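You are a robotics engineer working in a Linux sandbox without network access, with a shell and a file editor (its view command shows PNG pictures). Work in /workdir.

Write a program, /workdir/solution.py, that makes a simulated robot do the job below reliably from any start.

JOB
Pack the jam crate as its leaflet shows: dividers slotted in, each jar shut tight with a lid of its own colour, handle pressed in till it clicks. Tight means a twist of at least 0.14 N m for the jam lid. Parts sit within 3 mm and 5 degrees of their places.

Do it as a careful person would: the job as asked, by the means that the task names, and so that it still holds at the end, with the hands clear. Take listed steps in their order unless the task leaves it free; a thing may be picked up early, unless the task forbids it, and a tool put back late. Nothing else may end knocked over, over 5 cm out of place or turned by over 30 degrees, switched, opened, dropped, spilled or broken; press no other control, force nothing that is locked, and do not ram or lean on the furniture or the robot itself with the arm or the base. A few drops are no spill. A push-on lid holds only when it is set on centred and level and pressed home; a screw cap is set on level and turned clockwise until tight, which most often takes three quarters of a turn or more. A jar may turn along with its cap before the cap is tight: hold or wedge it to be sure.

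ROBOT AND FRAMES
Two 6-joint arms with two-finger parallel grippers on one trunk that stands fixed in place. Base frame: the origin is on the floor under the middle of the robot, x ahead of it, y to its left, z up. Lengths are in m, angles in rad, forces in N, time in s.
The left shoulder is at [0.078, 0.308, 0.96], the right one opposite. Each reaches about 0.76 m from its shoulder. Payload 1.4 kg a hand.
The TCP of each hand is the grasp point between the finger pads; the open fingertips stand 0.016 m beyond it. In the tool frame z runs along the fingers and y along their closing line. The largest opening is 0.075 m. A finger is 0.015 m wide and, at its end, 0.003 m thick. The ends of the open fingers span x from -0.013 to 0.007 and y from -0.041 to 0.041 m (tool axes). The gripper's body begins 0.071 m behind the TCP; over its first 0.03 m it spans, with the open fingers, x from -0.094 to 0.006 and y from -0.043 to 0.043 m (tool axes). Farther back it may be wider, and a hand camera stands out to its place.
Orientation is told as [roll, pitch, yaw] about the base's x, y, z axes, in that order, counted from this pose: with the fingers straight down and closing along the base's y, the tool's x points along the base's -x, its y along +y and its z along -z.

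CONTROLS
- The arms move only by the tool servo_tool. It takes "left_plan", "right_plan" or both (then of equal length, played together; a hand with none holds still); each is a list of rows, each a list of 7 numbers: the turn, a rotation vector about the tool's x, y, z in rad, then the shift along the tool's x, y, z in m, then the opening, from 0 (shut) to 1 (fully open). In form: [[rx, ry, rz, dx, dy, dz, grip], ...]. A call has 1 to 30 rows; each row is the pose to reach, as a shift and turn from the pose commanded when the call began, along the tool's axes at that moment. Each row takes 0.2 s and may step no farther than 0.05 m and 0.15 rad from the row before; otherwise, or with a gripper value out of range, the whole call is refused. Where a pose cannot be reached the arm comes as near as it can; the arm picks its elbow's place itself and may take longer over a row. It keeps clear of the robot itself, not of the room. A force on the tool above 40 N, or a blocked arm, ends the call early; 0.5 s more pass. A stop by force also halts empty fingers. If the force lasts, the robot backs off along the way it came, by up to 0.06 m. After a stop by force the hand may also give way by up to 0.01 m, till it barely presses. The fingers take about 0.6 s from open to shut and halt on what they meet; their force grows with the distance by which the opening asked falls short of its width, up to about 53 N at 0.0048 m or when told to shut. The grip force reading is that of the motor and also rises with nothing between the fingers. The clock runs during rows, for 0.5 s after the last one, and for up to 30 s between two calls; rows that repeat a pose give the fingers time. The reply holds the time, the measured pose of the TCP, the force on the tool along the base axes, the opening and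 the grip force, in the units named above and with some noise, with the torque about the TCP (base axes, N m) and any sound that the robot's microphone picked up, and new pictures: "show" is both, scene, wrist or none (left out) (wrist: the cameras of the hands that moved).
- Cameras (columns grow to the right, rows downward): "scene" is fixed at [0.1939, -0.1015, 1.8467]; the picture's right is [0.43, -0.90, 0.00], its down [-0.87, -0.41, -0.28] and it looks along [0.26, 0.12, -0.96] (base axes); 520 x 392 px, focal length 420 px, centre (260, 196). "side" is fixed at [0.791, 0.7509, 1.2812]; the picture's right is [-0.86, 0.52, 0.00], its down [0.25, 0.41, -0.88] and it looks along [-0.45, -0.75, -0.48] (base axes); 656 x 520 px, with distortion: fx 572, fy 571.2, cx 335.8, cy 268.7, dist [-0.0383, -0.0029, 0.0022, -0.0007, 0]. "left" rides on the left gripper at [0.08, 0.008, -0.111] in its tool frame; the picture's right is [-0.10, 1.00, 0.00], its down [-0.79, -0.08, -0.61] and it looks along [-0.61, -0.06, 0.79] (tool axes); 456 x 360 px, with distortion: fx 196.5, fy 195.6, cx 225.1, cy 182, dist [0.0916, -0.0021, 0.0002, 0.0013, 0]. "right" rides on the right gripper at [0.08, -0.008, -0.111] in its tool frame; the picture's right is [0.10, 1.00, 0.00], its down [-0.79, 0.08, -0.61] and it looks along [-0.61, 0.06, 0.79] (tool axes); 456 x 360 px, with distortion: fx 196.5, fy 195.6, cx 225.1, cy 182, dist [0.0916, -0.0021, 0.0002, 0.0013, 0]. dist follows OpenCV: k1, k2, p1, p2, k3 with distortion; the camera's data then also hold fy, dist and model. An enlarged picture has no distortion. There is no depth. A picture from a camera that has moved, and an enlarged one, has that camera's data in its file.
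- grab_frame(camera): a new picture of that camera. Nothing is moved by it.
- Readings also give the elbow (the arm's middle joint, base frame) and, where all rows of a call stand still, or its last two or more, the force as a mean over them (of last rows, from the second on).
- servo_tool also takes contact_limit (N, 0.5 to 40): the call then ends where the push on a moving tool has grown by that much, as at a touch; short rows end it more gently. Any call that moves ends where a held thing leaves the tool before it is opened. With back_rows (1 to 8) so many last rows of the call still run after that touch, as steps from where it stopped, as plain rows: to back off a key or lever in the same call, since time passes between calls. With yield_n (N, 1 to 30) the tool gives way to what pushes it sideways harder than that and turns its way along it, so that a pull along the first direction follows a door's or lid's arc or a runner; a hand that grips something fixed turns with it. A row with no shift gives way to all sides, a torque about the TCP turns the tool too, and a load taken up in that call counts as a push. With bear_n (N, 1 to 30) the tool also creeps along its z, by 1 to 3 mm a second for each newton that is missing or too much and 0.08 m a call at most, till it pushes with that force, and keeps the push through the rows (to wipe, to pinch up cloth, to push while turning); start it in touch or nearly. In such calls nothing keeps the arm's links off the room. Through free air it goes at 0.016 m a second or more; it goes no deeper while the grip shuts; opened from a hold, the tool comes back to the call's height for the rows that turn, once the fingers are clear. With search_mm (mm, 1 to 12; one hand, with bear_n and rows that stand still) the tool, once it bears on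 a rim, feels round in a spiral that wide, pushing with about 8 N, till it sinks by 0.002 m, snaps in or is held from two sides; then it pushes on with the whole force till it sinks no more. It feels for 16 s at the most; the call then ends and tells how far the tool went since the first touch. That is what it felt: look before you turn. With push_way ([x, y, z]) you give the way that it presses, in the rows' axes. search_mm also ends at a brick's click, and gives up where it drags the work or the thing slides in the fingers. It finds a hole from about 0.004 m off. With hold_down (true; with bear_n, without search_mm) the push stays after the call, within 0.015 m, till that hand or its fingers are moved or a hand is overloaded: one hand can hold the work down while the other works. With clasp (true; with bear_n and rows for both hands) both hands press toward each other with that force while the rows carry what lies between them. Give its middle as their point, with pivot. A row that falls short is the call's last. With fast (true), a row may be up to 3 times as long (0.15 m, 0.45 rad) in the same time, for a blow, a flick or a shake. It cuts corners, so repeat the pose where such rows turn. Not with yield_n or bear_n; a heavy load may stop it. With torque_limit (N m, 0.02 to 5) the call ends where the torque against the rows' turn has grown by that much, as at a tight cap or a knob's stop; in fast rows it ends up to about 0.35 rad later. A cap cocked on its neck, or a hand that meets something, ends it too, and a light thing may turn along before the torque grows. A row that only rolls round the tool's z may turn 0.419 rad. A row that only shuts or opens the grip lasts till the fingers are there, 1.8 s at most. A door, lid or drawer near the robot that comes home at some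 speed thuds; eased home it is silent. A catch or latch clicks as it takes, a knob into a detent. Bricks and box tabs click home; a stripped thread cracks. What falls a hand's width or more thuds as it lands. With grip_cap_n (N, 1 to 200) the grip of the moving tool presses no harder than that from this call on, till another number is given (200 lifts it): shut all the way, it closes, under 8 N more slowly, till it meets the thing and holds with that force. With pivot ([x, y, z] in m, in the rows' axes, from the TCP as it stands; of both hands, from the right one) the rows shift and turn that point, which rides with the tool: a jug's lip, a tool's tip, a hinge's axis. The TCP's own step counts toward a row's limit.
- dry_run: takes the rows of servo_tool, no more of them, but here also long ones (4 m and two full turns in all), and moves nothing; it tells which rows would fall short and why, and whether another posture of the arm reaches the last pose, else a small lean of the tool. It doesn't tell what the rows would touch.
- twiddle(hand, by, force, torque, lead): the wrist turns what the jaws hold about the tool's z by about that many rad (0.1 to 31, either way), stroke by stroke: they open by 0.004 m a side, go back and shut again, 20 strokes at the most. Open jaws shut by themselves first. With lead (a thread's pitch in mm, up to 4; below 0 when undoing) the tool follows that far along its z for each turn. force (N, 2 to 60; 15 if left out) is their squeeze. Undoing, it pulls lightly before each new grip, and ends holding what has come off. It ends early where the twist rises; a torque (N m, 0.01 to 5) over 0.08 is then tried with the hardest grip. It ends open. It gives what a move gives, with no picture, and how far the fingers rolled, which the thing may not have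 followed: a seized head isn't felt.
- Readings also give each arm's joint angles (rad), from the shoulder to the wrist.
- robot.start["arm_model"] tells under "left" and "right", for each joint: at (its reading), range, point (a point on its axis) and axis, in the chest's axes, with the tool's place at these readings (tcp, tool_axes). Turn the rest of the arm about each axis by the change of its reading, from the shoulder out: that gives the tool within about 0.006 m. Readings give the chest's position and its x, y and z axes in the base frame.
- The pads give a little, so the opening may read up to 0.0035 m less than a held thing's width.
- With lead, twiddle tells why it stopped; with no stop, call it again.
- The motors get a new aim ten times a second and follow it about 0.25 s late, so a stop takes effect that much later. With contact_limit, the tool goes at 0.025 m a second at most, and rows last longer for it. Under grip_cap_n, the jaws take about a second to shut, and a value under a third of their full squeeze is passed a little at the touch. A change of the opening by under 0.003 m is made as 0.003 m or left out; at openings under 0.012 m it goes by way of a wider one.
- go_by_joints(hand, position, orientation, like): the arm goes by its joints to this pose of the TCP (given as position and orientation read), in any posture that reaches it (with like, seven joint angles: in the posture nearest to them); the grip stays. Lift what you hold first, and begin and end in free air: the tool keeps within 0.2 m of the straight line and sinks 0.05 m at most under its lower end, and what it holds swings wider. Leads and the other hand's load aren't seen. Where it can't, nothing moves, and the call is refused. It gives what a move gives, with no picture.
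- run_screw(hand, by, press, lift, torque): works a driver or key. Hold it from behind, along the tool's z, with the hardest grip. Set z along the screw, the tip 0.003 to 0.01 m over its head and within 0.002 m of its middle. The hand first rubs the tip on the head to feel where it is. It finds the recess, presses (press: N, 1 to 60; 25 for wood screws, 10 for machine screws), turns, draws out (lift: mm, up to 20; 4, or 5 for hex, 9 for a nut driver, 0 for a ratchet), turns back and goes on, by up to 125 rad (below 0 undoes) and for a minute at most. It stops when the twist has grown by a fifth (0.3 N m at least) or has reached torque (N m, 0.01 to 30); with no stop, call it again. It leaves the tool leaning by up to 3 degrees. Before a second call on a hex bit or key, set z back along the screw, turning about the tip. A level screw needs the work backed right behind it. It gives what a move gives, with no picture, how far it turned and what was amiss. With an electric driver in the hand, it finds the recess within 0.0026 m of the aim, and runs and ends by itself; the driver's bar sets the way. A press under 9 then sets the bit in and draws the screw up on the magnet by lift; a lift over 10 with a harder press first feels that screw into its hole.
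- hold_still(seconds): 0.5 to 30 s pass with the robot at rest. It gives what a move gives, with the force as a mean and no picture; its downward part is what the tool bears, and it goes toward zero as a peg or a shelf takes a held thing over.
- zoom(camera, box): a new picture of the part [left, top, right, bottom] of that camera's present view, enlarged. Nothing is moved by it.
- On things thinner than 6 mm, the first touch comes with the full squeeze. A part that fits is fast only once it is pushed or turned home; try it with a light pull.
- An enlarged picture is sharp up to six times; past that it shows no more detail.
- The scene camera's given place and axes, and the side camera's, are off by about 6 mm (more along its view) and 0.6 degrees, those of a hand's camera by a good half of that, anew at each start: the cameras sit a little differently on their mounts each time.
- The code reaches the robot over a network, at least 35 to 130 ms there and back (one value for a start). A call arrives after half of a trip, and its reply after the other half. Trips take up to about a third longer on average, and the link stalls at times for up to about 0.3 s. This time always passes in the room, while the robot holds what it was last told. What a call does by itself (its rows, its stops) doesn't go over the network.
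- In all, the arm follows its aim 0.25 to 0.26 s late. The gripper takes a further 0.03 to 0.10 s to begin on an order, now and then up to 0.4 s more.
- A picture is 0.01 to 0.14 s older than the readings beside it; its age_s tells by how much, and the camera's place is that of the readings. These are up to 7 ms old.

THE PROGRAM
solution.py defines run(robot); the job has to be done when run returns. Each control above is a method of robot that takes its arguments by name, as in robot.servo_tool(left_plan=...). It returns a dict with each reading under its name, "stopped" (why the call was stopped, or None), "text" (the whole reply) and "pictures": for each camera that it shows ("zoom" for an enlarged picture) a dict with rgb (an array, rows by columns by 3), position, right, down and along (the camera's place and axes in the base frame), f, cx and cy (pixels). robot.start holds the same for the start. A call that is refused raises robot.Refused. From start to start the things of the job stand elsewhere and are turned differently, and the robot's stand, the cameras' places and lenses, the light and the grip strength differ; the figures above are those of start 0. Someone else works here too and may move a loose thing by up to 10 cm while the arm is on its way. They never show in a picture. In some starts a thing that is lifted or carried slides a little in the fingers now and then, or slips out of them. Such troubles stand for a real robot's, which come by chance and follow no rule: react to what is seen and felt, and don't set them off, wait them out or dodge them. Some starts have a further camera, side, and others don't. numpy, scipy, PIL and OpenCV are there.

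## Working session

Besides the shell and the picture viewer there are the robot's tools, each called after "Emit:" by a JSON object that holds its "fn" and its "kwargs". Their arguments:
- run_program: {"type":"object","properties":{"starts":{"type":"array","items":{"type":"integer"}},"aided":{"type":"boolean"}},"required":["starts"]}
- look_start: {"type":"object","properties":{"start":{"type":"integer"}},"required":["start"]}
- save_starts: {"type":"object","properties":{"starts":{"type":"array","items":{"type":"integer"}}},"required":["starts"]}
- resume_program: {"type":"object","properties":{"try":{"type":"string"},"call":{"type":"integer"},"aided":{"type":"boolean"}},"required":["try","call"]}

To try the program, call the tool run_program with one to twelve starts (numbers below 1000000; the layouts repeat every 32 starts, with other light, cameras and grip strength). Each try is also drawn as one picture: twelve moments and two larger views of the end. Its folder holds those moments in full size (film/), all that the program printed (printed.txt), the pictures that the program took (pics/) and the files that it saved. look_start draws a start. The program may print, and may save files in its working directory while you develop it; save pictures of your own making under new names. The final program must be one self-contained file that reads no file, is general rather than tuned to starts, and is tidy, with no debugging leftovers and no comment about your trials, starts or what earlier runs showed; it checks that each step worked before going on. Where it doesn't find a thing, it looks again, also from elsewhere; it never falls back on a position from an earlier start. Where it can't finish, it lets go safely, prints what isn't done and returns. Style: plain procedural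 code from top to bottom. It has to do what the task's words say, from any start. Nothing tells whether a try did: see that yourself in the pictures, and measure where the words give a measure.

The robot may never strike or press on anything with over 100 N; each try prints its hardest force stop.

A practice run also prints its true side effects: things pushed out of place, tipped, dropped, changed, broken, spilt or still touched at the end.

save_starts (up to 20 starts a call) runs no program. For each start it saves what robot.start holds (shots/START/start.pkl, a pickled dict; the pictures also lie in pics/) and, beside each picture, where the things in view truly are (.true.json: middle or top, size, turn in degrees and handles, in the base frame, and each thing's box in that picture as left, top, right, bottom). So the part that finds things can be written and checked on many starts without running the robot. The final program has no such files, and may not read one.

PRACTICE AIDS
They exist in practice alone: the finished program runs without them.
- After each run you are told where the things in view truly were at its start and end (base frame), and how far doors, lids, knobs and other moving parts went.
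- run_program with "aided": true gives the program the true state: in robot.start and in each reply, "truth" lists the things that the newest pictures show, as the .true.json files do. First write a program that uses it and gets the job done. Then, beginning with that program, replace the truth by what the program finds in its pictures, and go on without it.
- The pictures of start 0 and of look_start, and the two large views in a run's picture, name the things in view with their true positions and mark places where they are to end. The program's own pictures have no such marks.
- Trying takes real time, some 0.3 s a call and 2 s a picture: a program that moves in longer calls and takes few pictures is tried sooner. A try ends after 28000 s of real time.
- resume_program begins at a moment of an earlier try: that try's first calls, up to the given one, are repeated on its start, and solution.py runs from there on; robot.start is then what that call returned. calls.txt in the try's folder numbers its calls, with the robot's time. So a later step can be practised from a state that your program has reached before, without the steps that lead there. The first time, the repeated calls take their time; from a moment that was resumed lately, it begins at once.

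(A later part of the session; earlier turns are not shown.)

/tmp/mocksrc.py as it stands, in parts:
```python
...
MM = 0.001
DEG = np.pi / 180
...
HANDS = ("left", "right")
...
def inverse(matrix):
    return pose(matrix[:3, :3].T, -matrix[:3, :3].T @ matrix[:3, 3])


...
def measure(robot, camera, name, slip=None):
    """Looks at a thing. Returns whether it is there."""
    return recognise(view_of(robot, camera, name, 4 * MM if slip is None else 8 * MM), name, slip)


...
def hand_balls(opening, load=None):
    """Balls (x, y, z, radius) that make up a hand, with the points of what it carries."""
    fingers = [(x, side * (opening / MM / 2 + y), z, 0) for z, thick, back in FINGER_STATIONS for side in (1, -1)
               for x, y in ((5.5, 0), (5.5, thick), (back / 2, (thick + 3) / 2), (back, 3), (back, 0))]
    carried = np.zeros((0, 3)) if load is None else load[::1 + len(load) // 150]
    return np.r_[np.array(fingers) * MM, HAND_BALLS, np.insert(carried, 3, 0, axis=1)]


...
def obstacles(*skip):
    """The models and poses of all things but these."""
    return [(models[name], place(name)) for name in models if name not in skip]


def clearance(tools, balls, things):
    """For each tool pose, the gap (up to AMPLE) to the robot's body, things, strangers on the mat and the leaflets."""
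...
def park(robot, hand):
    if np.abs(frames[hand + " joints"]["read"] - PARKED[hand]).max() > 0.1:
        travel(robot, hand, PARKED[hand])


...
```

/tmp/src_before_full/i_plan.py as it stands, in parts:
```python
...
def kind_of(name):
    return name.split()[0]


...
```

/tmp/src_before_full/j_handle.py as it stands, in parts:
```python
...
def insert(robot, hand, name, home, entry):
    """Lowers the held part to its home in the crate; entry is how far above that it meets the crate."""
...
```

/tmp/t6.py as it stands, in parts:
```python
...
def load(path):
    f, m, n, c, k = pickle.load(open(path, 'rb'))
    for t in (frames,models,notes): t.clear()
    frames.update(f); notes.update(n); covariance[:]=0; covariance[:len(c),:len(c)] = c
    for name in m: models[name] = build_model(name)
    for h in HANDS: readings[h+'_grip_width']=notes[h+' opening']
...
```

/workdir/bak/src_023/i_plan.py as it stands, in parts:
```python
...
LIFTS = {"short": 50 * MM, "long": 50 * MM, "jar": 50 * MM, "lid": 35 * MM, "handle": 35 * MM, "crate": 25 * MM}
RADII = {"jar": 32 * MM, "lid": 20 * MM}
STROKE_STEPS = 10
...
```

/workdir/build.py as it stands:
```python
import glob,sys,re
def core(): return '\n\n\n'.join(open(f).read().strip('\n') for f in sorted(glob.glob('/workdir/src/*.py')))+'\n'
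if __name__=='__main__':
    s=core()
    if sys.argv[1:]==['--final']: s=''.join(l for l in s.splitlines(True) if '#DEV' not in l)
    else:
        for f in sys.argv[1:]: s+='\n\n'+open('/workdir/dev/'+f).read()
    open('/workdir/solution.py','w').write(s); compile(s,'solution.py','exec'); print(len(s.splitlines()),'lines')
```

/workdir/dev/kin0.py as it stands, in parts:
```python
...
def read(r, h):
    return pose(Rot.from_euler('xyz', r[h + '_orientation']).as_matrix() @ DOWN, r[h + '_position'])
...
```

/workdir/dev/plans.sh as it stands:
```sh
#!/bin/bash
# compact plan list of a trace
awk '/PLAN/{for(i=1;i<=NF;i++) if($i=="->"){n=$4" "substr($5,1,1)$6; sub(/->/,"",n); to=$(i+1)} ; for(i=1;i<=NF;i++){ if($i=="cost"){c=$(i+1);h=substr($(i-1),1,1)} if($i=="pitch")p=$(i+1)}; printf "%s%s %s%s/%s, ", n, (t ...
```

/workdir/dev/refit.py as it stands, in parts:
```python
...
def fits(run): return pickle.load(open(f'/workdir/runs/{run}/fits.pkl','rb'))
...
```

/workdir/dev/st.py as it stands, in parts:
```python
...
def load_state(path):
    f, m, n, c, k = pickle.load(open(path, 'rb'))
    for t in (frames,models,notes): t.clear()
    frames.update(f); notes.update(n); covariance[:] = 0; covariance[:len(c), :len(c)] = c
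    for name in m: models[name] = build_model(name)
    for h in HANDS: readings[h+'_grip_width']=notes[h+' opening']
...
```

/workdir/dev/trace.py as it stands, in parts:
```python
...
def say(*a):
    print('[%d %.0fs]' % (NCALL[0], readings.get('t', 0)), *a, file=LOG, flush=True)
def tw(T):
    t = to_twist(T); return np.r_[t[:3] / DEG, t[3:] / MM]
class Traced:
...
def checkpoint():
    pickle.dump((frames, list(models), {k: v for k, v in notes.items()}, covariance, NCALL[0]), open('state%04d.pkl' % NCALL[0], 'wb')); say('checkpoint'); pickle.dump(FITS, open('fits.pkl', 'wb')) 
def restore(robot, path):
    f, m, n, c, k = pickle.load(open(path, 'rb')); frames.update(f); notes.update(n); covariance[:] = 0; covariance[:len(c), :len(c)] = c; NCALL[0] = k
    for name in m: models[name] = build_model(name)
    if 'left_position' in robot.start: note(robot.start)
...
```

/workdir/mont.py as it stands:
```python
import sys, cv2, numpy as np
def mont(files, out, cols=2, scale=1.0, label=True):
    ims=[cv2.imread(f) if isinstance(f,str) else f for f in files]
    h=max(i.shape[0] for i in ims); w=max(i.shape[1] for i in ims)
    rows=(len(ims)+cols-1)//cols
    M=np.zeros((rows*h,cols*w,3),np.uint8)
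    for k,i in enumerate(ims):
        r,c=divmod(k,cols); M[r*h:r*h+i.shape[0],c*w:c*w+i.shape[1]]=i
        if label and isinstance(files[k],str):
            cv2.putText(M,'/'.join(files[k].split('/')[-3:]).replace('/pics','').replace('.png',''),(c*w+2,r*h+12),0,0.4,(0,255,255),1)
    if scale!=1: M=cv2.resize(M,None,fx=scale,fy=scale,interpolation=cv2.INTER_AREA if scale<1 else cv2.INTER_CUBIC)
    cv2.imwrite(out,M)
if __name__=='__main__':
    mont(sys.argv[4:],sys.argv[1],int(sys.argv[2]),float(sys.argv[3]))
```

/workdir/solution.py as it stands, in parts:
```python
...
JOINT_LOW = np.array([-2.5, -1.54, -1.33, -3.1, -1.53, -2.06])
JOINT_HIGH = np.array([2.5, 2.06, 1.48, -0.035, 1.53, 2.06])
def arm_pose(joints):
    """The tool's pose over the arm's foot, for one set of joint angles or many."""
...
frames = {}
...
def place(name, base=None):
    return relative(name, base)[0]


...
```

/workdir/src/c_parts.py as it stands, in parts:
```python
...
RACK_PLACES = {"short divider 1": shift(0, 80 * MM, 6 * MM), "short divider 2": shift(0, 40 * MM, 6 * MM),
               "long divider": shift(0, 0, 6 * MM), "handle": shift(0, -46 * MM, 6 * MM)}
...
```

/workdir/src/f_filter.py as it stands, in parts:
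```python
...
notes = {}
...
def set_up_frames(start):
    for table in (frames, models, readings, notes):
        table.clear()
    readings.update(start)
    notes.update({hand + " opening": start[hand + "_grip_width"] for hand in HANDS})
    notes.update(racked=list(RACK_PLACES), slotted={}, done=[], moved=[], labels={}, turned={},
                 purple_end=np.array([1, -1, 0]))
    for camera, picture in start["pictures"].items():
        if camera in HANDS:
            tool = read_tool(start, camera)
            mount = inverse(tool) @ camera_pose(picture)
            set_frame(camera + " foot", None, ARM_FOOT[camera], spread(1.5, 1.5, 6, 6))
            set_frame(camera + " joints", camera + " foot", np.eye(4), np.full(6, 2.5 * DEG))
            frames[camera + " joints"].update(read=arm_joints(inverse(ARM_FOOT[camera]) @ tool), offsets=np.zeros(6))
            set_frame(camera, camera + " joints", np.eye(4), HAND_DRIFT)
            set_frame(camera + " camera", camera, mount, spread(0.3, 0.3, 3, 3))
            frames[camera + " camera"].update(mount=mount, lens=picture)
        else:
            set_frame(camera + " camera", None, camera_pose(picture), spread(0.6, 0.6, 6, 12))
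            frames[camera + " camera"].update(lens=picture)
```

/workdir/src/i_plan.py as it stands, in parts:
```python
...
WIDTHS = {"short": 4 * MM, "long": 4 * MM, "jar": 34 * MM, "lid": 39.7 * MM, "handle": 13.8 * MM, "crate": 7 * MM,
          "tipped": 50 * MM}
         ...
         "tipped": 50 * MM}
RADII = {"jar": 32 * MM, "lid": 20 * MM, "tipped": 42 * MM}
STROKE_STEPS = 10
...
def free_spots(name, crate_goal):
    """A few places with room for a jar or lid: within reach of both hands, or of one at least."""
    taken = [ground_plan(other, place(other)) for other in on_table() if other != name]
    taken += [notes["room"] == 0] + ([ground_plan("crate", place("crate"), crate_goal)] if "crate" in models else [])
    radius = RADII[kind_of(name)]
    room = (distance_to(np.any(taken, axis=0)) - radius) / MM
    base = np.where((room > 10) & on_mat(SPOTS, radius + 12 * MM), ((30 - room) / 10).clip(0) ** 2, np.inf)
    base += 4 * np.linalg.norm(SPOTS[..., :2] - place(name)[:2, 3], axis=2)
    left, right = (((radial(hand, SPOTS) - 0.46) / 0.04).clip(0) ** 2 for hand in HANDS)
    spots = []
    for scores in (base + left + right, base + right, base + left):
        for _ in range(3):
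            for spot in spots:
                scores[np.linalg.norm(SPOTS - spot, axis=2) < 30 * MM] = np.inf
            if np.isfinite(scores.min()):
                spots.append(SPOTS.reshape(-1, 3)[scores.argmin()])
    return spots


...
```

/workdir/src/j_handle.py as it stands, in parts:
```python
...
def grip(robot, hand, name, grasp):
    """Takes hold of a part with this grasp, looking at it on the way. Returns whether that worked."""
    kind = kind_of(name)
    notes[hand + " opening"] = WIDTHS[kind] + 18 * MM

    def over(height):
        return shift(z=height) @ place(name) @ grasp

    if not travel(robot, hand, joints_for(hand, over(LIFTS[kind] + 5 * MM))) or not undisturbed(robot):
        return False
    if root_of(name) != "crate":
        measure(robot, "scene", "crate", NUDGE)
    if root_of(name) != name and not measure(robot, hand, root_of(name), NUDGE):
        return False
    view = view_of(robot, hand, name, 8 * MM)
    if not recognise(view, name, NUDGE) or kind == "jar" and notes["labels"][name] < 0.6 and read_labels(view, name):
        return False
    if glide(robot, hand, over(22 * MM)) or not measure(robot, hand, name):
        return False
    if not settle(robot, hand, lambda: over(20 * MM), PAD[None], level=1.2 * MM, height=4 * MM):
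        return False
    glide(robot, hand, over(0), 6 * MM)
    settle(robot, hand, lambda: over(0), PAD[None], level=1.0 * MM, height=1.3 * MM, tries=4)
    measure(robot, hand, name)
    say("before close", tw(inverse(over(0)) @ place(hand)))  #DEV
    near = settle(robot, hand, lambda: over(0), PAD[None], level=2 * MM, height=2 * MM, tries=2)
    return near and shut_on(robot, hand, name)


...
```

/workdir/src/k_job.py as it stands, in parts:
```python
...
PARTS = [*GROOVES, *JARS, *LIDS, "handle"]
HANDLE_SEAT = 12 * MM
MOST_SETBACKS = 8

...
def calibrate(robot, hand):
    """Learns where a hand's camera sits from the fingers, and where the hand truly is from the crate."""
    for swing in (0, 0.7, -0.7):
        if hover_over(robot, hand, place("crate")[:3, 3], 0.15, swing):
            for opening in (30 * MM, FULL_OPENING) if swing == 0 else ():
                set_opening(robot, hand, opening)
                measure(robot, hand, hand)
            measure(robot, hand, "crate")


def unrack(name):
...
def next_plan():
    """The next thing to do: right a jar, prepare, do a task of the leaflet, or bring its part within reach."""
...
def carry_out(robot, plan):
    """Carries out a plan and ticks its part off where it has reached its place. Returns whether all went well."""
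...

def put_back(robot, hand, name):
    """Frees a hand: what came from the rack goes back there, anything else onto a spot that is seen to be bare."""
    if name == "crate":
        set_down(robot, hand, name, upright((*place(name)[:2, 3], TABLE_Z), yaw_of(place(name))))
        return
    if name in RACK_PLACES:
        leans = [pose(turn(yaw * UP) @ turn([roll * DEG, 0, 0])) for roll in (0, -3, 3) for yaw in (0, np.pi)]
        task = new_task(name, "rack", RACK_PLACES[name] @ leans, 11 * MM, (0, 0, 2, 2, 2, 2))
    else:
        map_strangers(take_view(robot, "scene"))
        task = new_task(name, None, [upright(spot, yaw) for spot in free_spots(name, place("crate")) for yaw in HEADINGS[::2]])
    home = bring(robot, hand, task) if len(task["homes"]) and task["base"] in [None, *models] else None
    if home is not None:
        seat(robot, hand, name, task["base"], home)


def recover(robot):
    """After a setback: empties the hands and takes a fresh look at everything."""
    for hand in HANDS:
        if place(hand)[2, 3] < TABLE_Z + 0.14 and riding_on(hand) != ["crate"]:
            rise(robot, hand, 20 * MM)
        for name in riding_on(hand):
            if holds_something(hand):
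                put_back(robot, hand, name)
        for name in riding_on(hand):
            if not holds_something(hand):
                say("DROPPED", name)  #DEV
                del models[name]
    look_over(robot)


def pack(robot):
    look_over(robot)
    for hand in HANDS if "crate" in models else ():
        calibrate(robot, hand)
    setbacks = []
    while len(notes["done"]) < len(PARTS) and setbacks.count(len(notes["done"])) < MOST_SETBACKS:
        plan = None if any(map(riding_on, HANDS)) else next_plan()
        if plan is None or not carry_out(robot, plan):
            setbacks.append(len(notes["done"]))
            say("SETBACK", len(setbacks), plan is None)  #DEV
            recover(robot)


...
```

```bash
cd /workdir && sed -n '/^\[4[0-9] /,$p' runs/024_start45/trace.txt | cut -c1-170 | head -40; echo; sed -n '/PLAN tipped/,/SETBACK\|LOST/p' runs/024_start35/trace.txt | cut -c1-170; grep "tipped" runs/024_start40/trace.txt | cut -c1-150
```

```text
[40 45s] fit right crate q 0.76 n 416 moved [ 0.3  1.8 -0.1 -5.2  0.6  2.2]  
[42 48s] fit right crate q 0.78 n 315 moved [-0.1 -0.1 -0.3  1.4 -0.5 -0.1]  
[44 52s] fit right crate q 0.76 n 399 moved [-0.  -0.4 -0.1  0.5 -0.6  0.4]  
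[46 56s] bare {'jar purple 2': 0.1}
[47 56s] fit scene crate q 0.71 n 448 moved [-0.2 -0.1 -0.   0.1  0.1 -0.3] other 0.71 
[48 56s] fit right jar purple 2 q 0.62 n 192 moved [ 0.4 -0.   0.3 -1.5 -1.9 -1. ] other 0.62 
[50 58s] fit right jar purple 2 q 0.67 n 192 moved [ 0.1  0.1  0.1 -0.  -0.5 -1. ]  
[53 61s] fit right jar purple 2 q 0.64 n 192 moved [ 0.   0.2  0.   1.5  0.8 -2.4]  
[53 61s] before close [ -1.9   1.9  -2.7  17.    8.  -16.4]
[57 75s] bare {'jar orange 1': 1.0, 'jar purple 2': 0.11}
[60 83s] bare {'jar orange 1': 1.0}
[62 85s] bare {'jar purple 2': 0.11}
[63 85s] fit scene crate q 0.74 n 485 moved [-0.1 -0.1  2.8 -6.3  9.5 -0.3] other 0.10 
[63 85s] SLIPPED crate
[64 85s] fit left  jar orange 1 q 0.13 n 187 moved [-0.3  0.3 -0.1 -3.7  5.5 -1.6] other 0.13 REJECTED
[64 85s] checkpoint

[102 109s] PLAN tipped red 1 -> None left cost 0.9 pitch 40 [402.9  53. ]
[104 123s] bare {'jar purple 2': 0.1, 'jar purple 1': 0.13}
[105 123s] fit scene crate q 0.75 n 461 moved [-0.   0.  -0.   0.2 -0.2  0.7] other 0.75 
[106 123s] fit left  tipped red 1 q 0.67 n 114 moved [ 0.1 -0.5 -0.3 -1.1  1.1 -1. ] other 0.67 
[108 125s] fit left  tipped red 1 q 0.58 n 117 moved [-0.1  0.  -0.1  0.4 -0.1 -0.3]  
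[110 127s] fit left  tipped red 1 q 0.53 n 125 moved [ 0.1 -0.4  0.   1.6 -0.1  0.3]  
[110 127s] before close [-0.  -0.1  0.1  0.3 -0.4  1.3]
[111 128s] width 0.0497
[114 131s] fit left  tipped red 1 q 0.56 n 120 moved [-0.5 -0.3 -0.1  0.7 -0.3  0.2] other 0.56 
[114 131s] deliver tipped red 1 None 0.5
[116 138s] fit left  tipped red 1 q 0.61 n 119 moved [ 0.1  0.8  0.1 -2.3  0.2 -0.7] other 0.63 
[118 140s] lower [-0.   0.  -0.   4.   0.5 -0. ] lag -0.1 [0.3, -1.0, -1.1]
[119 141s] lower [-0.1  0.  -0.1  1.6  0.5 -0.5] lag 0.4 [-0.2, 0.1, -1.5]
[120 141s] lower [ 0.  -0.3 -0.2  1.2  0.4 -0. ] lag 3.0 [-0.2, -0.3, -0.6]
[121 142s] lower [ 0.1 -0.4  0.   1.   0.2 -0.8] lag 5.8 [-0.1, -0.7, 0.6]
[122 143s] lower [-0.  -0.7  0.1  1.   0.3 -1.1] lag 8.8 [0.6, 0.4, 1.2]
[123 144s] lower [ 0.1 -0.7  0.1  0.9  0.5 -0.3] lag 9.3 [-1.0, -0.3, 1.4]
[124 145s] lower [ 0.2 -0.5 -0.2  1.2  0.8 -0.2] lag 10.2 [4.0, -0.2, -2.1]
[125 146s] lower [ 0.2 -0.4  0.1  0.9  0.2 -1.2] lag 10.5 [2.0, -0.2, -0.2]
[128 148s] fit left  tipped red 1 q 0.12 n 107 moved [ 0.   0.2  0.6 -4.5 -3.5  1.2] other 0.12 REJECTED
[131 154s] fit scene crate q 0.74 n 461 moved [-0.   0.  -0.   0.2 -0.2  0.6] other 0.75 
[132 154s] fit scene rack q 0.71 n 813 moved [-0.1 -0.  -0.  -0.8 -0.   2.6] other 0.71 
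[133 154s] fit scene jar orange 1 q 0.77 n 205 moved [ 0.1 -0.1  0.  -0.7  0.6  1.9] other 0.77 
[134 154s] fit scene lid purple 1 q 0.50 n 84 moved [-0.8  0.7 -0.   0.7  0.8 -5.3] other 0.50 
[135 154s] fit scene lid purple 2 q 0.39 n 84 moved [-0.3  1.1  0.   1.4  0.3 -9.5] other 0.39 
[136 154s] fit scene lid orange 1 q 0.63 n 84 moved [-0.3  0.1 -0.  -0.4 -0.3  2.2] other 0.65 
[137 154s] fit scene lid red 1 q 0.65 n 84 moved [-0.4  0.6 -0.   0.2 -0.1 -1.6] other 0.68 
[138 154s] fit scene lid orange 2 q 0.74 n 84 moved [ 0.5 -0.1  0.  -1.4 -1.8  6.3] other 0.74 
[139 154s] fit scene lid red 2 q 0.61 n 84 moved [-0.4  0.5 -0.  -0.2 -0.2  0.4] other 0.61 
[140 154s] fit scene jar purple 2 q 0.72 n 191 moved [-0.  -0.  -0.1  0.  -0.   0. ] other 0.72 
[141 154s] fit scene jar purple 1 q 0.72 n 203 moved [-0.1  0.1  0.1 -0.4 -0.3 -0.8] other 0.72 
[142 154s] fit scene jar orange 2 q 0.84 n 205 moved [-0.1  0.  -0.1 -0.3  0.4  1. ] other 0.84 
[143 154s] fit scene jar red 2 q 0.79 n 202 moved [-0.1 -0.1 -0.   0.2 -0.1 -0.2] other 0.78 
[143 154s] LOST tipped red 1
[52 75s] deliver tipped red 1 None 0.0
[54 81s] fit left  tipped red 1 q 0.57 n 122 moved [-0.4 -1.2 -0.2  2.1 -0.4  1.7] other 0.64 
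[68 93s] fit left  tipped red 1 q 0.58 n 118 moved [-0.1 -0.9 -0.3 -3.1 -0.3 -0.6] other 0.58 
[83 99s] LOST tipped red 1
[98 99s] fit scene tipped red 1 q 0.59 n 123 moved [ 0.5  0.3  4.4  0.5  0.  -1. ] other 0.59 
[98 99s] PLAN tipped red 1 -> None left cost 0.2 pitch 50 [369.9  92. ]
[102 114s] fit left  tipped red 1 q 0.63 n 116 moved [ 0.2 -0.7 -0.1 -0.   1.  -0.9] other 0.63 
[104 116s] fit left  tipped red 1 q 0.53 n 125 moved [ 0.2 -0.3 -0.3  1.4 -0.4 -0.2]  
[108 120s] fit left  tipped red 1 q 0.74 n 104 moved [-0.1 -0.2 -0.1 -0.3 -1.3 -0.9]  
[112 124s] fit left  tipped red 1 q 0.71 n 102 moved [-0.2 -0.3  0.1  0.  -0.1 -0. ] other 0.71 
[112 124s] deliver tipped red 1 None 0.0
[114 130s] fit left  tipped red 1 q 0.78 n 101 moved [ 0.1  0.1  0.1 -0.2  0.   0.1] other 0.78 
[127 141s] fit left  tipped red 1 q 0.04 n 116 moved [ 0.   0.  -0.5  5.3 -1.1  1.2] other 0.08 REJECTED
[142 148s] LOST tipped red 1
```

View /workdir/runs/024_start45/film.png

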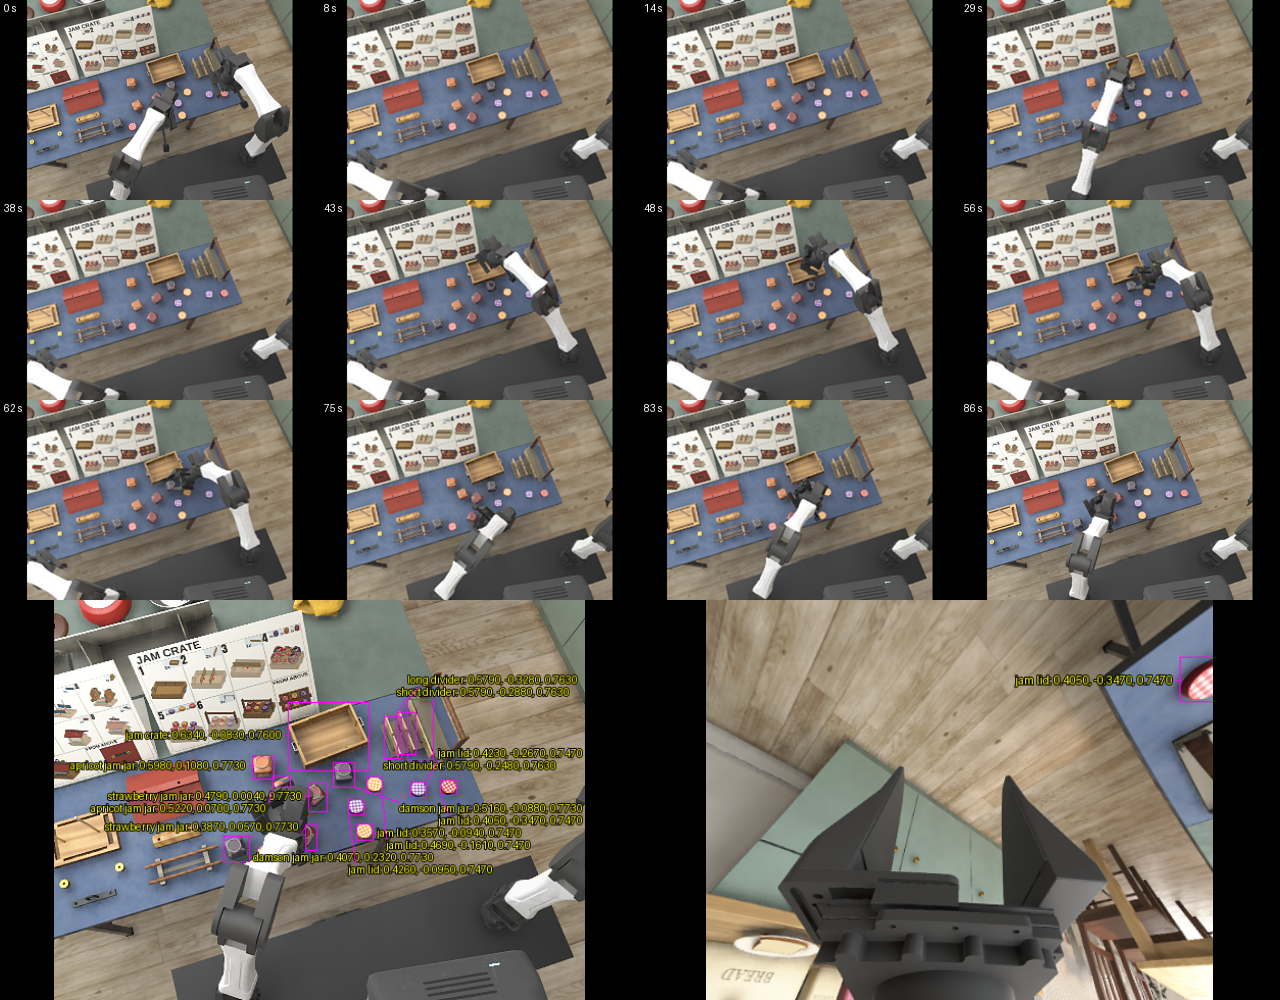

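```bash
cd /workdir && R=runs/024_start45; python3 mont.py v/m.png 3 0.6 $R/fit0048.jpg $R/fit0050.jpg $R/fit0053.jpg; sed -n 46,56p $R/calls.txt | cut -c1-200
```

```text
46 56.3 s zoom
47 56.4 s zoom
48 56.7 s zoom
49 58.2 s servo_tool
50 58.3 s zoom
51 59.8 s servo_tool
52 60.7 s servo_tool
53 60.8 s zoom
54 61.8 s servo_tool
55 68.4 s servo_tool
56 74.7 s servo_tool
```

View /workdir/v/m.png

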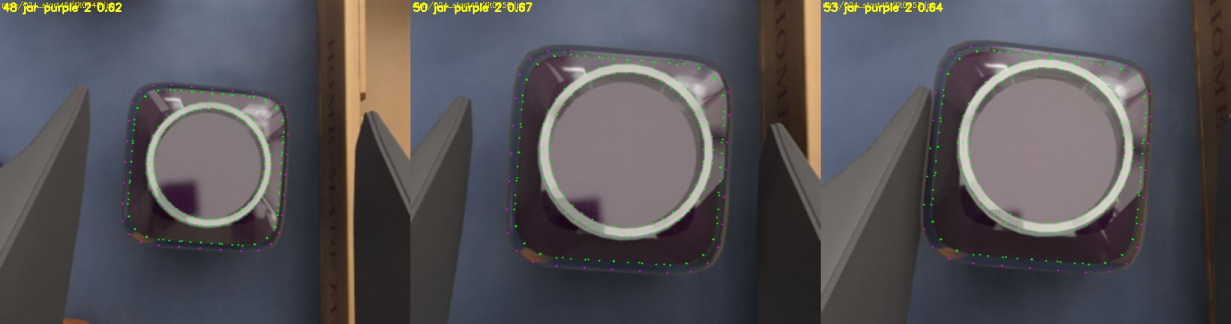

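```bash
cd /workdir && grep -n -B9 "SETBACK" runs/023_start12/trace.txt | cut -c1-170 | head -30; grep -n -B8 "SETBACK" runs/023_start34/trace.txt | cut -c1-170 | head -20; for s in 3 5 6 7 8 10 11 12 13 14 15 34; do echo -n "$s: "; dev/plans.sh runs/023_start$s/trace.txt | sed 's/ [lr][0-9.]*\/[0-9]*,//g' | sed "s/<  MISSING[^>]*>//g" | cut -c1-420; done
```

```text
207-[272 286s] PLAN jar red 1 -> crate left cost 0.2 pitch 15 [-57.   28.7]
208-[274 291s] bare {}
209-[275 291s] fit scene crate q 0.78 n 711 moved [ 0.   0.1  0.2 -0.1  0.7  0.5] other 0.78 
210-[276 291s] fit left  jar red 1 q 0.75 n 196 moved [ 0.   0.3  0.2  0.5  0.2 -0.8] other 0.76 
211-[278 293s] fit left  jar red 1 q 0.75 n 192 moved [-0.   0.1 -0.  -0.2 -0.6 -0.7]  
212-[286 300s] fit left  jar red 1 q 0.70 n 191 moved [ 0.1  0.  -0.3  0.3 -0.3  0.4]  
213-[286 300s] before close [ 0.2  0.2 -0.2  1.4 -0.2  2.6]
214-[289 303s] width 0.0338
215-[291 305s]    call servo_tool {} F [2.7, -0.2, -0.7] M [0.0, 0.01, 0.01] w 0.0 stopped in row 2 (left hand): the held thing left the tool; the commanded p []
216:[291 306s] SETBACK 1 False
--
286-[381 391s] fit scene crate q 0.78 n 694 moved [-0.   0.   0.1  0.   0.3  0.4] other 0.78 
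287-[382 391s] fit left  jar orange 2 q 0.80 n 187 moved [ 0.3 -0.2 -0.1  1.8  1.1 -0.8] other 0.79 
288-[384 394s] fit left  jar orange 2 q 0.71 n 186 moved [ 0.3 -0.  -0.2  0.4  0.5 -0.4]  
289-[389 398s] fit left  jar orange 2 q 0.64 n 179 moved [ 0.1 -0.1 -0.2 -1.3  0.4  0.1]  
290-[389 398s] before close [-0.4  0.3 -0.1  2.   0.5  0.7]
291-[391 400s] width 0.0339
292-[394 402s] fit left  jar orange 2 q 0.67 n 164 moved [ 0.3  0.1 -1.2 -1.3  0.7 -0. ] other 0.67 
293-[394 402s] deliver jar orange 2 crate 0.0
294-[395 402s]    call servo_tool {} F [0.4, -0.5, 0.0] M [-0.02, 0.0, 0.02] w 0.0 stopped in row 12 (left hand): the held thing left the tool; the commanded  []
295:[395 406s] SETBACK 2 False
--
386-[518 516s] fit left  crate q 0.79 n 215 moved [-0.2  0.1  0.   0.6  0.1  1.3] other 0.79 
387-[519 516s] fit left  jar purple 2 q 0.66 n 154 moved [ 0.5 -0.1  1.1  0.1  0.   0.3] other 0.67 
388-[519 516s] LEFT AT jar purple 2 [ 0.2 -0.   1.  -0.  -0.4  0. ]
389-[519 516s] checkpoint
390-[519 516s] PLAN lid red 1 -> jar red 1 right cost 0.1 pitch 10 [0. 0.]
391-[522 527s] bare {}
392-[523 527s] fit scene crate q 0.76 n 680 moved [-0.   0.   0.1  0.2  0.1  0.7] other 0.76 
393-[524 527s] fit right lid red 1 q 0.81 n 84 moved [-0.3  0.  -0.1 -2.4  3.  -2.7] other 0.81 
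395-[552 545s] checkpoint
396-[552 545s] PLAN lid red 1 -> jar red 2 left cost 0.2 pitch 10 [0. 0.]
397-[554 551s] bare {}
398-[555 551s] fit scene crate q 0.72 n 536 moved [-0.1 -0.1 -0.3  0.7  1.7  1. ] other 0.72 
399-[556 551s] fit left  lid red 1 q 0.84 n 84 moved [-0.2  0.3  0.  -1.9 -0.9  0.1] other 0.84 
400-[558 552s] fit left  lid red 1 q 0.80 n 84 moved [ 0.   0.1  0.1 -0.9 -0.8 -0. ]  
401-[566 559s] fit left  lid red 1 q 0.67 n 84 moved [ 0.   0.2  0.   1.   1.9 -1. ]  
402-[566 559s] before close [ 0.7 -0.6  0.1 -0.3 -3.6 -2.8]
403:[568 561s] SETBACK 1 False
3: Lp2* Lr2* Lo1* Lo2* CRATE* short1 short2 long <  SLIPPED crate >Jr1 Jr2 Jo1 Jo2 Jp2 Jp1 Lp1 Lo1 Lr1 <  SLIPPED Lred 1 >Lp2 Lo2 Lr2 handle 
5: CRATE* short1 short2 long <  SLIPPED longivider >Jr1 Jr2 Jo1 Jo2 <  SLIPPED Jorange 2 >Jp2 Jp1 <  SLIPPED Jpurple 1 >Lp1 Lo1 Lr2 <  SLIPPED Lred 2 >Lp2 Lr1 Lo2 handle 
6: short1 short2 long Jr1 <  SLIPPED crate >Jr2 Jo2 Jo1 Jp1 Jp2 Lr1 Lp2 Lo1 Lr2 Lo2 Lp1 handle <  SLIPPED handle >
7: CRATE* short1 short2 long Jr1 Jo1 Jo2 Jr2 Jp1 Jp2 Lr2 Lp2 Lr1 Lp1 Lo2 Lo1* Lo1 handle 
8: Lo2* CRATE* short1 short2 long <  SLIPPED longivider ><  SLIPPED longivider ><  SB 1 >long <  SLIPPED longivider ><  SB 2 ><  SLIPPED crate >long Jr1 Jr2 Jp2 Jo2 Jo1 Jp1 Lr1 Lp1 Lo1 Lp2 Lo2 Lr2 handle 
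10: short1 short2 long <  SLIPPED longivider ><  SLIPPED longivider ><  SB 1 ><  SLIPPED rack >long Jo2 Jr1 Jr2 Jo1 <  SLIPPED Jorange 1 >Jp2 Jp1 Lp1 Lr2 Lo1 <  SLIPPED Lorange 1 >Lo2 Lp2 Lr1 handle 
11: Jp1* <  SB 1 ><  LOST Jpurple 1 >Lp1* Jp1* CRATE* short1 short2 long Jr1 Jp1 Jp2 Jo1 Jo2 Jr2 Lr2 Lp1 Lo1 Lp2 Lr1 Lo2 handle 
12: Jr2* Lr2* CRATE* short1 short2 long Jr2 Jr1 <  SB 1 ><  DROPPED Jred 1 ><  SLIPPED rack >Jr1 Jo1 Jo2 <  SB 2 ><  DROPPED Jorange 2 >Jo2 Jp1 <  SLIPPED Jpurple 1 >Jp2 <  SLIPPED Jpurple 2 >Lr1 <  SB 3 >Lr2 Lo1 Lp1 <  SLIPPED Lpurple 1 >Lr1 Lp2 Lo2 handle <  SLIPPED handle >
13: Lp2* Lo1* <  SB 1 ><  LOST Jpurple 2 >Lo1* Jr1* Jp2* <  SB 2 ><  DROPPED Jpurple 2 ><  SLIPPED crate >CRATE* CRATE* short1 <  SB 3 >short1 short2 long <  SLIPPED longivider ><  SB 4 >long Jr2 Jr1 Jo1 Jo2 <  SB 5 ><  DROPPED Jorange 2 >Jo2 Jp1* Jp1 <  SB 6 True ><  SB 7 True >Jp2 <  SB 8 ><  LOST Jpurple 2 ><  SB 9 True ><  SB 10 True >Jp2 <  SB 11 ><  LOST Jpurple 2 ><  SB 12 True ><  SB 13 True >
14: Jr1* Lr2* CRATE* short1 <  SB 1 ><  LOST Jred 1 >short1 short2 long Jr2 Jo1 Jo2 Jp2 Jp1 <  SLIPPED Jpurple 1 ><  SB 2 True ><  SB 3 True ><  SB 4 True ><  SB 5 True ><  SB 6 True ><  SB 7 True ><  SB 8 True ><  SB 9 True >
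15: CRATE* short1 short2 long <  SLIPPED longivider ><  SB 1 ><  SLIPPED crate >long Jo2 Jr1 Jr2 Jo1 <  SLIPPED Jorange 1 >Jp2* Jp2 Jp1 Lp1 Lr1 Lo2 Lo1 Lr2 Lp2 handle 
34: Lo2* CRATE* short1 short2 long Jr2 Jo1 Jo2 Jr1 Jp1 Jp2 Lo2 Lr1 <  SB 1 ><  SLIPPED rack ><  SLIPPED Lred 1 >Lr1 Lp1 Lp2 Lr2 Lo1 handle 
```

```bash
cd /workdir && sed -n 394,395p runs/023_start12/trace.txt >/dev/null; grep -n -B7 -A1 "SETBACK 3" runs/023_start12/trace.txt | cut -c1-170; sed -n '520,530p' runs/023_start12/calls.txt; sed -n '/^\[519 /,/^\[55[2-6] /p' runs/023_start12/trace.txt | cut -c1-150 | head -30
```

```text
388-[519 516s] LEFT AT jar purple 2 [ 0.2 -0.   1.  -0.  -0.4  0. ]
389-[519 516s] checkpoint
390-[519 516s] PLAN lid red 1 -> jar red 1 right cost 0.1 pitch 10 [0. 0.]
391-[522 527s] bare {}
392-[523 527s] fit scene crate q 0.76 n 680 moved [-0.   0.   0.1  0.2  0.1  0.7] other 0.76 
393-[524 527s] fit right lid red 1 q 0.81 n 84 moved [-0.3  0.  -0.1 -2.4  3.  -2.7] other 0.81 
394-[526 529s] fit right lid red 1 q 0.88 n 84 moved [-0.1  0.2  0.  -0.7 -0.1 -1.1]  
395:[527 530s] SETBACK 3 False
396-[530 535s] fit scene crate q 0.77 n 680 moved [-0.   0.   0.1  0.2  0.1  0.7] other 0.77 
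520 522.8 s servo_tool
521 526.6 s servo_tool
522 526.7 s zoom
523 526.9 s zoom
524 527.5 s zoom
525 528.8 s servo_tool
526 528.9 s zoom
527 530.0 s servo_tool
528 531.2 s servo_tool
529 535.0 s servo_tool
530 535.1 s zoom
[519 516s] fit left  jar purple 2 q 0.66 n 154 moved [ 0.5 -0.1  1.1  0.1  0.   0.3] other 0.67 
[519 516s] LEFT AT jar purple 2 [ 0.2 -0.   1.  -0.  -0.4  0. ]
[519 516s] checkpoint
[519 516s] PLAN lid red 1 -> jar red 1 right cost 0.1 pitch 10 [0. 0.]
[522 527s] bare {}
[523 527s] fit scene crate q 0.76 n 680 moved [-0.   0.   0.1  0.2  0.1  0.7] other 0.76 
[524 527s] fit right lid red 1 q 0.81 n 84 moved [-0.3  0.  -0.1 -2.4  3.  -2.7] other 0.81 
[526 529s] fit right lid red 1 q 0.88 n 84 moved [-0.1  0.2  0.  -0.7 -0.1 -1.1]  
[527 530s] SETBACK 3 False
[530 535s] fit scene crate q 0.77 n 680 moved [-0.   0.   0.1  0.2  0.1  0.7] other 0.77 
[531 535s] fit scene rack q 0.53 n 681 moved [-0.  -0.1 -0.1  0.3  0.3  1.3] other 0.54 
[532 535s] fit scene lid purple 1 q 0.51 n 84 moved [-0.6  0.  -0.  -1.   0.7 -6.4] other 0.51 
[533 535s] fit scene lid purple 2 q 0.47 n 84 moved [ -0.7   0.2  -0.   -2.   -1.9 -10.9] other 0.47 
[534 535s] fit scene lid red 1 q 0.68 n 84 moved [-0.6  0.6 -0.  -1.  -1.3 -5. ] other 0.68 
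[535 535s] fit scene lid orange 1 q 0.63 n 84 moved [-0.7  0.7 -0.   0.6  0.4  5.1] other 0.62 
[536 535s] fit scene lid red 2 q 0.60 n 84 moved [-0.3  0.3  0.1 -1.7 -0.8 -8.7] other 0.60 
[537 535s] fit scene lid orange 2 q 0.61 n 84 moved [ 0.4 -0.5 -0.   0.1  0.1  1.2] other 0.60 
[538 535s] checkpoint
[538 535s] PLAN lid red 2 -> jar red 1 left cost 0.1 pitch 10 [0. 0.]
[540 544s] bare {}
[541 544s] fit scene crate q 0.76 n 678 moved [-0.   0.   0.1  0.2  0.1  0.7] other 0.75 
[542 544s] fit left  lid red 2 q 0.74 n 84 moved [ 0.   0.   0.1 -0.1  0.   0.3] other 0.74 
[544 546s] fit left  lid red 2 q 0.73 n 84 moved [ 0.  -0.1 -0.5  0.4  0.5 -0.6]  
[548 550s] fit left  lid red 2 q 0.61 n 84 moved [ 0.2 -0.  -0.1 -0.2  0.7 -0.6]  
[548 550s] before close [-0.1 -0.  -0.1 -0.3 -2.   0.9]
[549 551s] width 0.0387
[552 554s] fit left  lid red 2 q 0.48 n 69 moved [ 0.3 -0.5 -0.4  0.6  0.3  0.5] other 0.49 
```

```bash
cd /workdir && diff <(sed -n '/^def settle/,/^def rise/p' runs/023_start12/solution.py) <(sed -n '/^def settle/,/^def rise/p' src/h_move.py); ls runs/023_start12/state05* shots | tr '\n' ' '; python3 - <<'E'
import sys; sys.path.insert(0,'/workdir/dev')
from refit import *
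F=fits('023_start12')
for f in F:
    if f['n'] in (524,526,530): print(f['n'],f['name'],f['read']['right'],f['placed'][:3,3], arm_pose(f['read']['right'])[:3,3])
print(JOINT_LOW,JOINT_HIGH)
load_state('/workdir/runs/023_start12/state0519.pkl'); print(frames['right joints']['offsets'], place('lid red 1')[:3,3])
E
```

```text
runs/023_start12/state0519.pkl runs/023_start12/state0538.pkl  shots: 0 1 10 11 12 13 14 15 2 3 4 5 6 7 8 9 524 lid red 1 [-0.055  0.304  0.642 -1.099  0.097  0.562] [ 0.001 -0.051  0.185] [ 0.29  -0.023 -0.156]
526 lid red 1 [-0.047  0.324  0.667 -1.218  0.09   0.562] [ 0.012 -0.054  0.165] [ 0.306 -0.023 -0.166]
530 crate [-1.049  0.156  0.152 -0.409  0.012  0.155] [ 0.038 -0.018  1.444] [ 0.142 -0.257  0.   ]
[-2.5  -1.54 -1.33 -3.1  -1.53 -2.06] [ 2.5    2.06   1.48  -0.035  1.53   2.06 ]
[-0.001  0.001  0.009  0.009 -0.009  0.002] [ 0.353 -0.322  0.74 ]
```

```bash
cd /workdir && python3 - <<'E'
def sub(f,a,b,n=1):
    p='/workdir/src/'+f; s=open(p).read(); assert s.count(a)==n,(f,a,s.count(a)); open(p,'w').write(s.replace(a,b))
sub('j_handle.py','''    notes[hand + " opening"] = WIDTHS[kind] + 18 * MM

    def over''','''    openings = WIDTHS[kind] + np.array([18, 14, 11]) * MM
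    gaps = [clearance((place(name) @ grasp)[None], hand_balls(opening), obstacles(name)) for opening in openings]
    notes[hand + " opening"] = openings[np.minimum(gaps, 3 * MM).round(3).argmax()]

    def over''')
sub('i_plan.py','RADII = {"jar": 32 * MM, "lid": 20 * MM, "tipped": 42 * MM}','RADII = {"jar": 32 * MM, "lid": 20 * MM}')
sub('i_plan.py','''    radius = RADII[kind_of(name)]
''','''    radius = RADII.get(kind_of(name), 42 * MM)
''')
sub('i_plan.py','"""A few places with room for a jar or lid:','"""A few places with room for a part:')
sub('k_job.py','''def put_back(robot, hand, name):
    """Frees a hand: what came from the rack goes back there, anything else onto a spot that is seen to be bare."""''',
'''def put_back(robot, hand, name, for_good):
    """Frees a hand: what came from the rack goes back there to be taken again, anything else onto a bare spot."""''')
sub('k_job.py','''    if name in RACK_PLACES:
        leans''','''    if name in RACK_PLACES and "rack" in models and not for_good:
        leans''')
sub('k_job.py',''' if len(task["homes"]) and task["base"] in [None, *models] else None''',''' if len(task["homes"]) else None''')
sub('k_job.py','''def recover(robot):''','''def recover(robot, for_good=False):''')
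sub('k_job.py','''put_back(robot, hand, name)
''','''put_back(robot, hand, name, for_good)
''')
s=open('/workdir/src/k_job.py').read()
s=s[:s.index('def pack(robot):')]+'''def advance(robot):
    """Takes the next step of the job. Returns whether it went well."""
    for hand in HANDS:
        if "crate" in models and hand not in notes["calibrated"]:
            calibrate(robot, hand)
    plan = None if any(map(riding_on, HANDS)) else next_plan()
    return plan is not None and carry_out(robot, plan)


def pack(robot):
    """Works through the leaflet till all is done, or till too many tries in a row have added no part."""
    patience, in_order = PATIENCE, False
    while len(notes["done"]) < len(PARTS) and patience > 0:
        count = len(notes["done"])
        try:
            if not in_order:
                recover(robot)
            in_order = advance(robot)
        except robot.Refused as refusal:
            print("Refused:", refusal)
            in_order = False
        patience = PATIENCE if len(notes["done"]) > count else patience - (1 if in_order else 3)
        if not in_order: say("SETBACK", patience)  #DEV


def run(robot):
    robot = Traced(robot)  #DEV
    set_up_frames(robot.start)
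    pack(robot)
    try:
        if any(map(riding_on, HANDS)):
            recover(robot, for_good=True)
        for hand in HANDS:
            park(robot, hand)
    except robot.Refused as refusal:
        print("Refused:", refusal)
    checkpoint()  #DEV
    left = [name for name in PARTS if name not in notes["done"]]
    print("Not done: " + ", ".join(left) if left else "The crate is packed.")
'''
s=s.replace('MOST_SETBACKS = 8','PATIENCE = 32')
s=s.replace('''                measure(robot, hand, hand)
            measure(robot, hand, "crate")
''','''                measure(robot, hand, hand)
            measure(robot, hand, "crate")
    notes["calibrated"].append(hand)
''')
s=s.replace('"""After a setback: empties the hands and takes a fresh look at everything."""','"""At the start and after a setback: empties the hands and takes a fresh look at everything."""')
open('/workdir/src/k_job.py','w').write(s)
sub('f_filter.py','slotted={}, done=[], moved=[], labels={}, turned={},','slotted={}, done=[], moved=[], calibrated=[], labels={}, turned={},')
s=open('/workdir/dev/trace.py').read().replace("notes.update(n); covariance","notes.update(n); notes['calibrated'] = list(HANDS); covariance"); open('/workdir/dev/trace.py','w').write(s)
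E
cat > dev/e16.py <<'E'
_misfit = misfit
def misfit(hand, goal, points):
    r = _misfit(hand, goal, points); print('misfit', NCALL[0], np.array(r) / MM, tw(inverse(goal) @ place(hand)), frames[hand + ' joints']['read'] / DEG); return r
def run(robot):
    robot = Traced(robot)
    set_up_frames(pickle.load(open('/workdir/shots/12/start.pkl', 'rb')))
    restore(robot, '/workdir/runs/023_start12/state0519.pkl')
    p = next_plan(); print(p['task']['name'], p['hand'])
    print(grip(robot, p['hand'], p['task']['name'], p['grasp']))
E
python3 build.py trace.py e16.py && python3 dev/mock.py - 3 8 2>&1 | tail -5
```

```text
1897 lines
The crate is packed.
start 3 sim 921 s real 14 s
   LIMIT right [ 2.   1.1  0.4 -0.   1.4  1. ]
The crate is packed.
start 8 sim 794 s real 9 s
```

Emit:
{"fn": "resume_program", "kwargs": {"try": "023_start12", "call": 519}}

```text
start 12: the program ran to its end; ended at 531 s after 10 calls; force stops 0; side effects: jc strawberry1 lid is still touched; picture: runs/025_start12/film.png
truly, at the start (base frame, m): jam crate middle [0.522, 0.008, 0.76], turned 7.0 degrees; short divider middle [0.537, -0.213, 0.763], turned -1.0 degrees; short divider middle [0.536, -0.253, 0.763], turned -1.0 degrees; long divider middle [0.535, -0.293, 0.763], turned -1.0 degrees; strawberry jam jar middle [0.363, 0.04, 0.773], turned -175.0 degrees; strawberry jam jar middle [0.559, 0.264, 0.773], turned -7.0 degrees; apricot jam jar middle [0.48, 0.133, 0.773], turned -92.0 degrees; apricot jam jar middle [0.385, 0.282, 0.773], turned -83.0 degrees; damson jam jar middle [0.571, 0.177, 0.773], turned -96.0 degrees; damson jam jar middle [0.467, 0.226, 0.773], turned -132.0 degrees; jam lid middle [0.373, -0.056, 0.747], turned -104.0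 degrees; jam lid middle [0.351, -0.32, 0.747], turned 146.0 degrees; jam lid middle [0.559, -0.114, 0.747], turned 31.0 degrees; jam lid middle [0.378, -0.138, 0.747], turned -44.0 degrees; jam lid middle [0.337, -0.225, 0.747], turned -1.0 degrees; jam lid middle [0.367, 0.2, 0.747], turned 127.0 degrees
truly, at the end (base frame, m): jam crate middle [0.433, -0.01, 0.76], turned 8.0 degrees; short divider middle [0.405, -0.014, 0.762], turned 98.0 degrees; short divider middle [0.461, -0.006, 0.762], turned 97.0 degrees; long divider middle [0.433, -0.01, 0.762], turned 8.0 degrees; strawberry jam jar middle [0.38, -0.046, 0.778], turned -173.0 degrees; strawberry jam jar middle [0.372, 0.011, 0.778], turned 7.0 degrees; apricot jam jar middle [0.437, -0.039, 0.778], turned 7.0 degrees; apricot jam jar middle [0.43, 0.019, 0.778], turned 8.0 degrees; damson jam jar middle [0.486, 0.026, 0.778], turned -171.0 degrees; damson jam jar middle [0.494, -0.031, 0.778], turned -173.0 degrees; jam lid middle [0.316, -0.115, 0.747], turned -105.0 degrees; jam lid middle [0.351, -0.318, 0.747], turned 146.0 degrees; jam lid middle [0.559, -0.114, 0.747], turned 31.0 degrees; jam lid middle [0.378, -0.138, 0.747], turned -44.0 degrees; jam lid middle [0.337, -0.225, 0.747], turned -1.0 degrees; jam lid middle [0.367, 0.2, 0.747], turned 127.0 degrees
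lid red 1 right
misfit 526 [0.9 2.7] [ 0.1 -0.2  0.1 -0.2 -0.9 -2.7] [ -2.7  20.4  39.2 -68.6   5.4  31.8]
misfit 526 [0.9 2.7] [ 0.1 -0.2  0.1 -0.2 -0.9 -2.7] [ -2.7  20.4  39.2 -68.6   5.4  31.8]
misfit 527 [0.8 0.2] [-0.3  0.1 -0.2  0.8  0.2  0.1] [ -2.7  24.7  40.2 -73.4   5.6  32.2]
misfit 527 [0.8 0.2] [-0.3  0.1 -0.2  0.8  0.2  0.1] [ -2.7  24.7  40.2 -73.4   5.6  32.2]
misfit 528 [1.5 0.1] [-0.3  0.2 -0.2  1.3  0.5 -0.1] [ -2.6  24.7  40.3 -73.4   5.6  32.2]
misfit 528 [1.5 0.1] [-0.3  0.2 -0.2  1.3  0.5 -0.1] [ -2.6  24.7  40.3 -73.4   5.6  32.2]
True
```

```bash
cd /workdir && python3 build.py trace.py
```

```text
1886 lines
```

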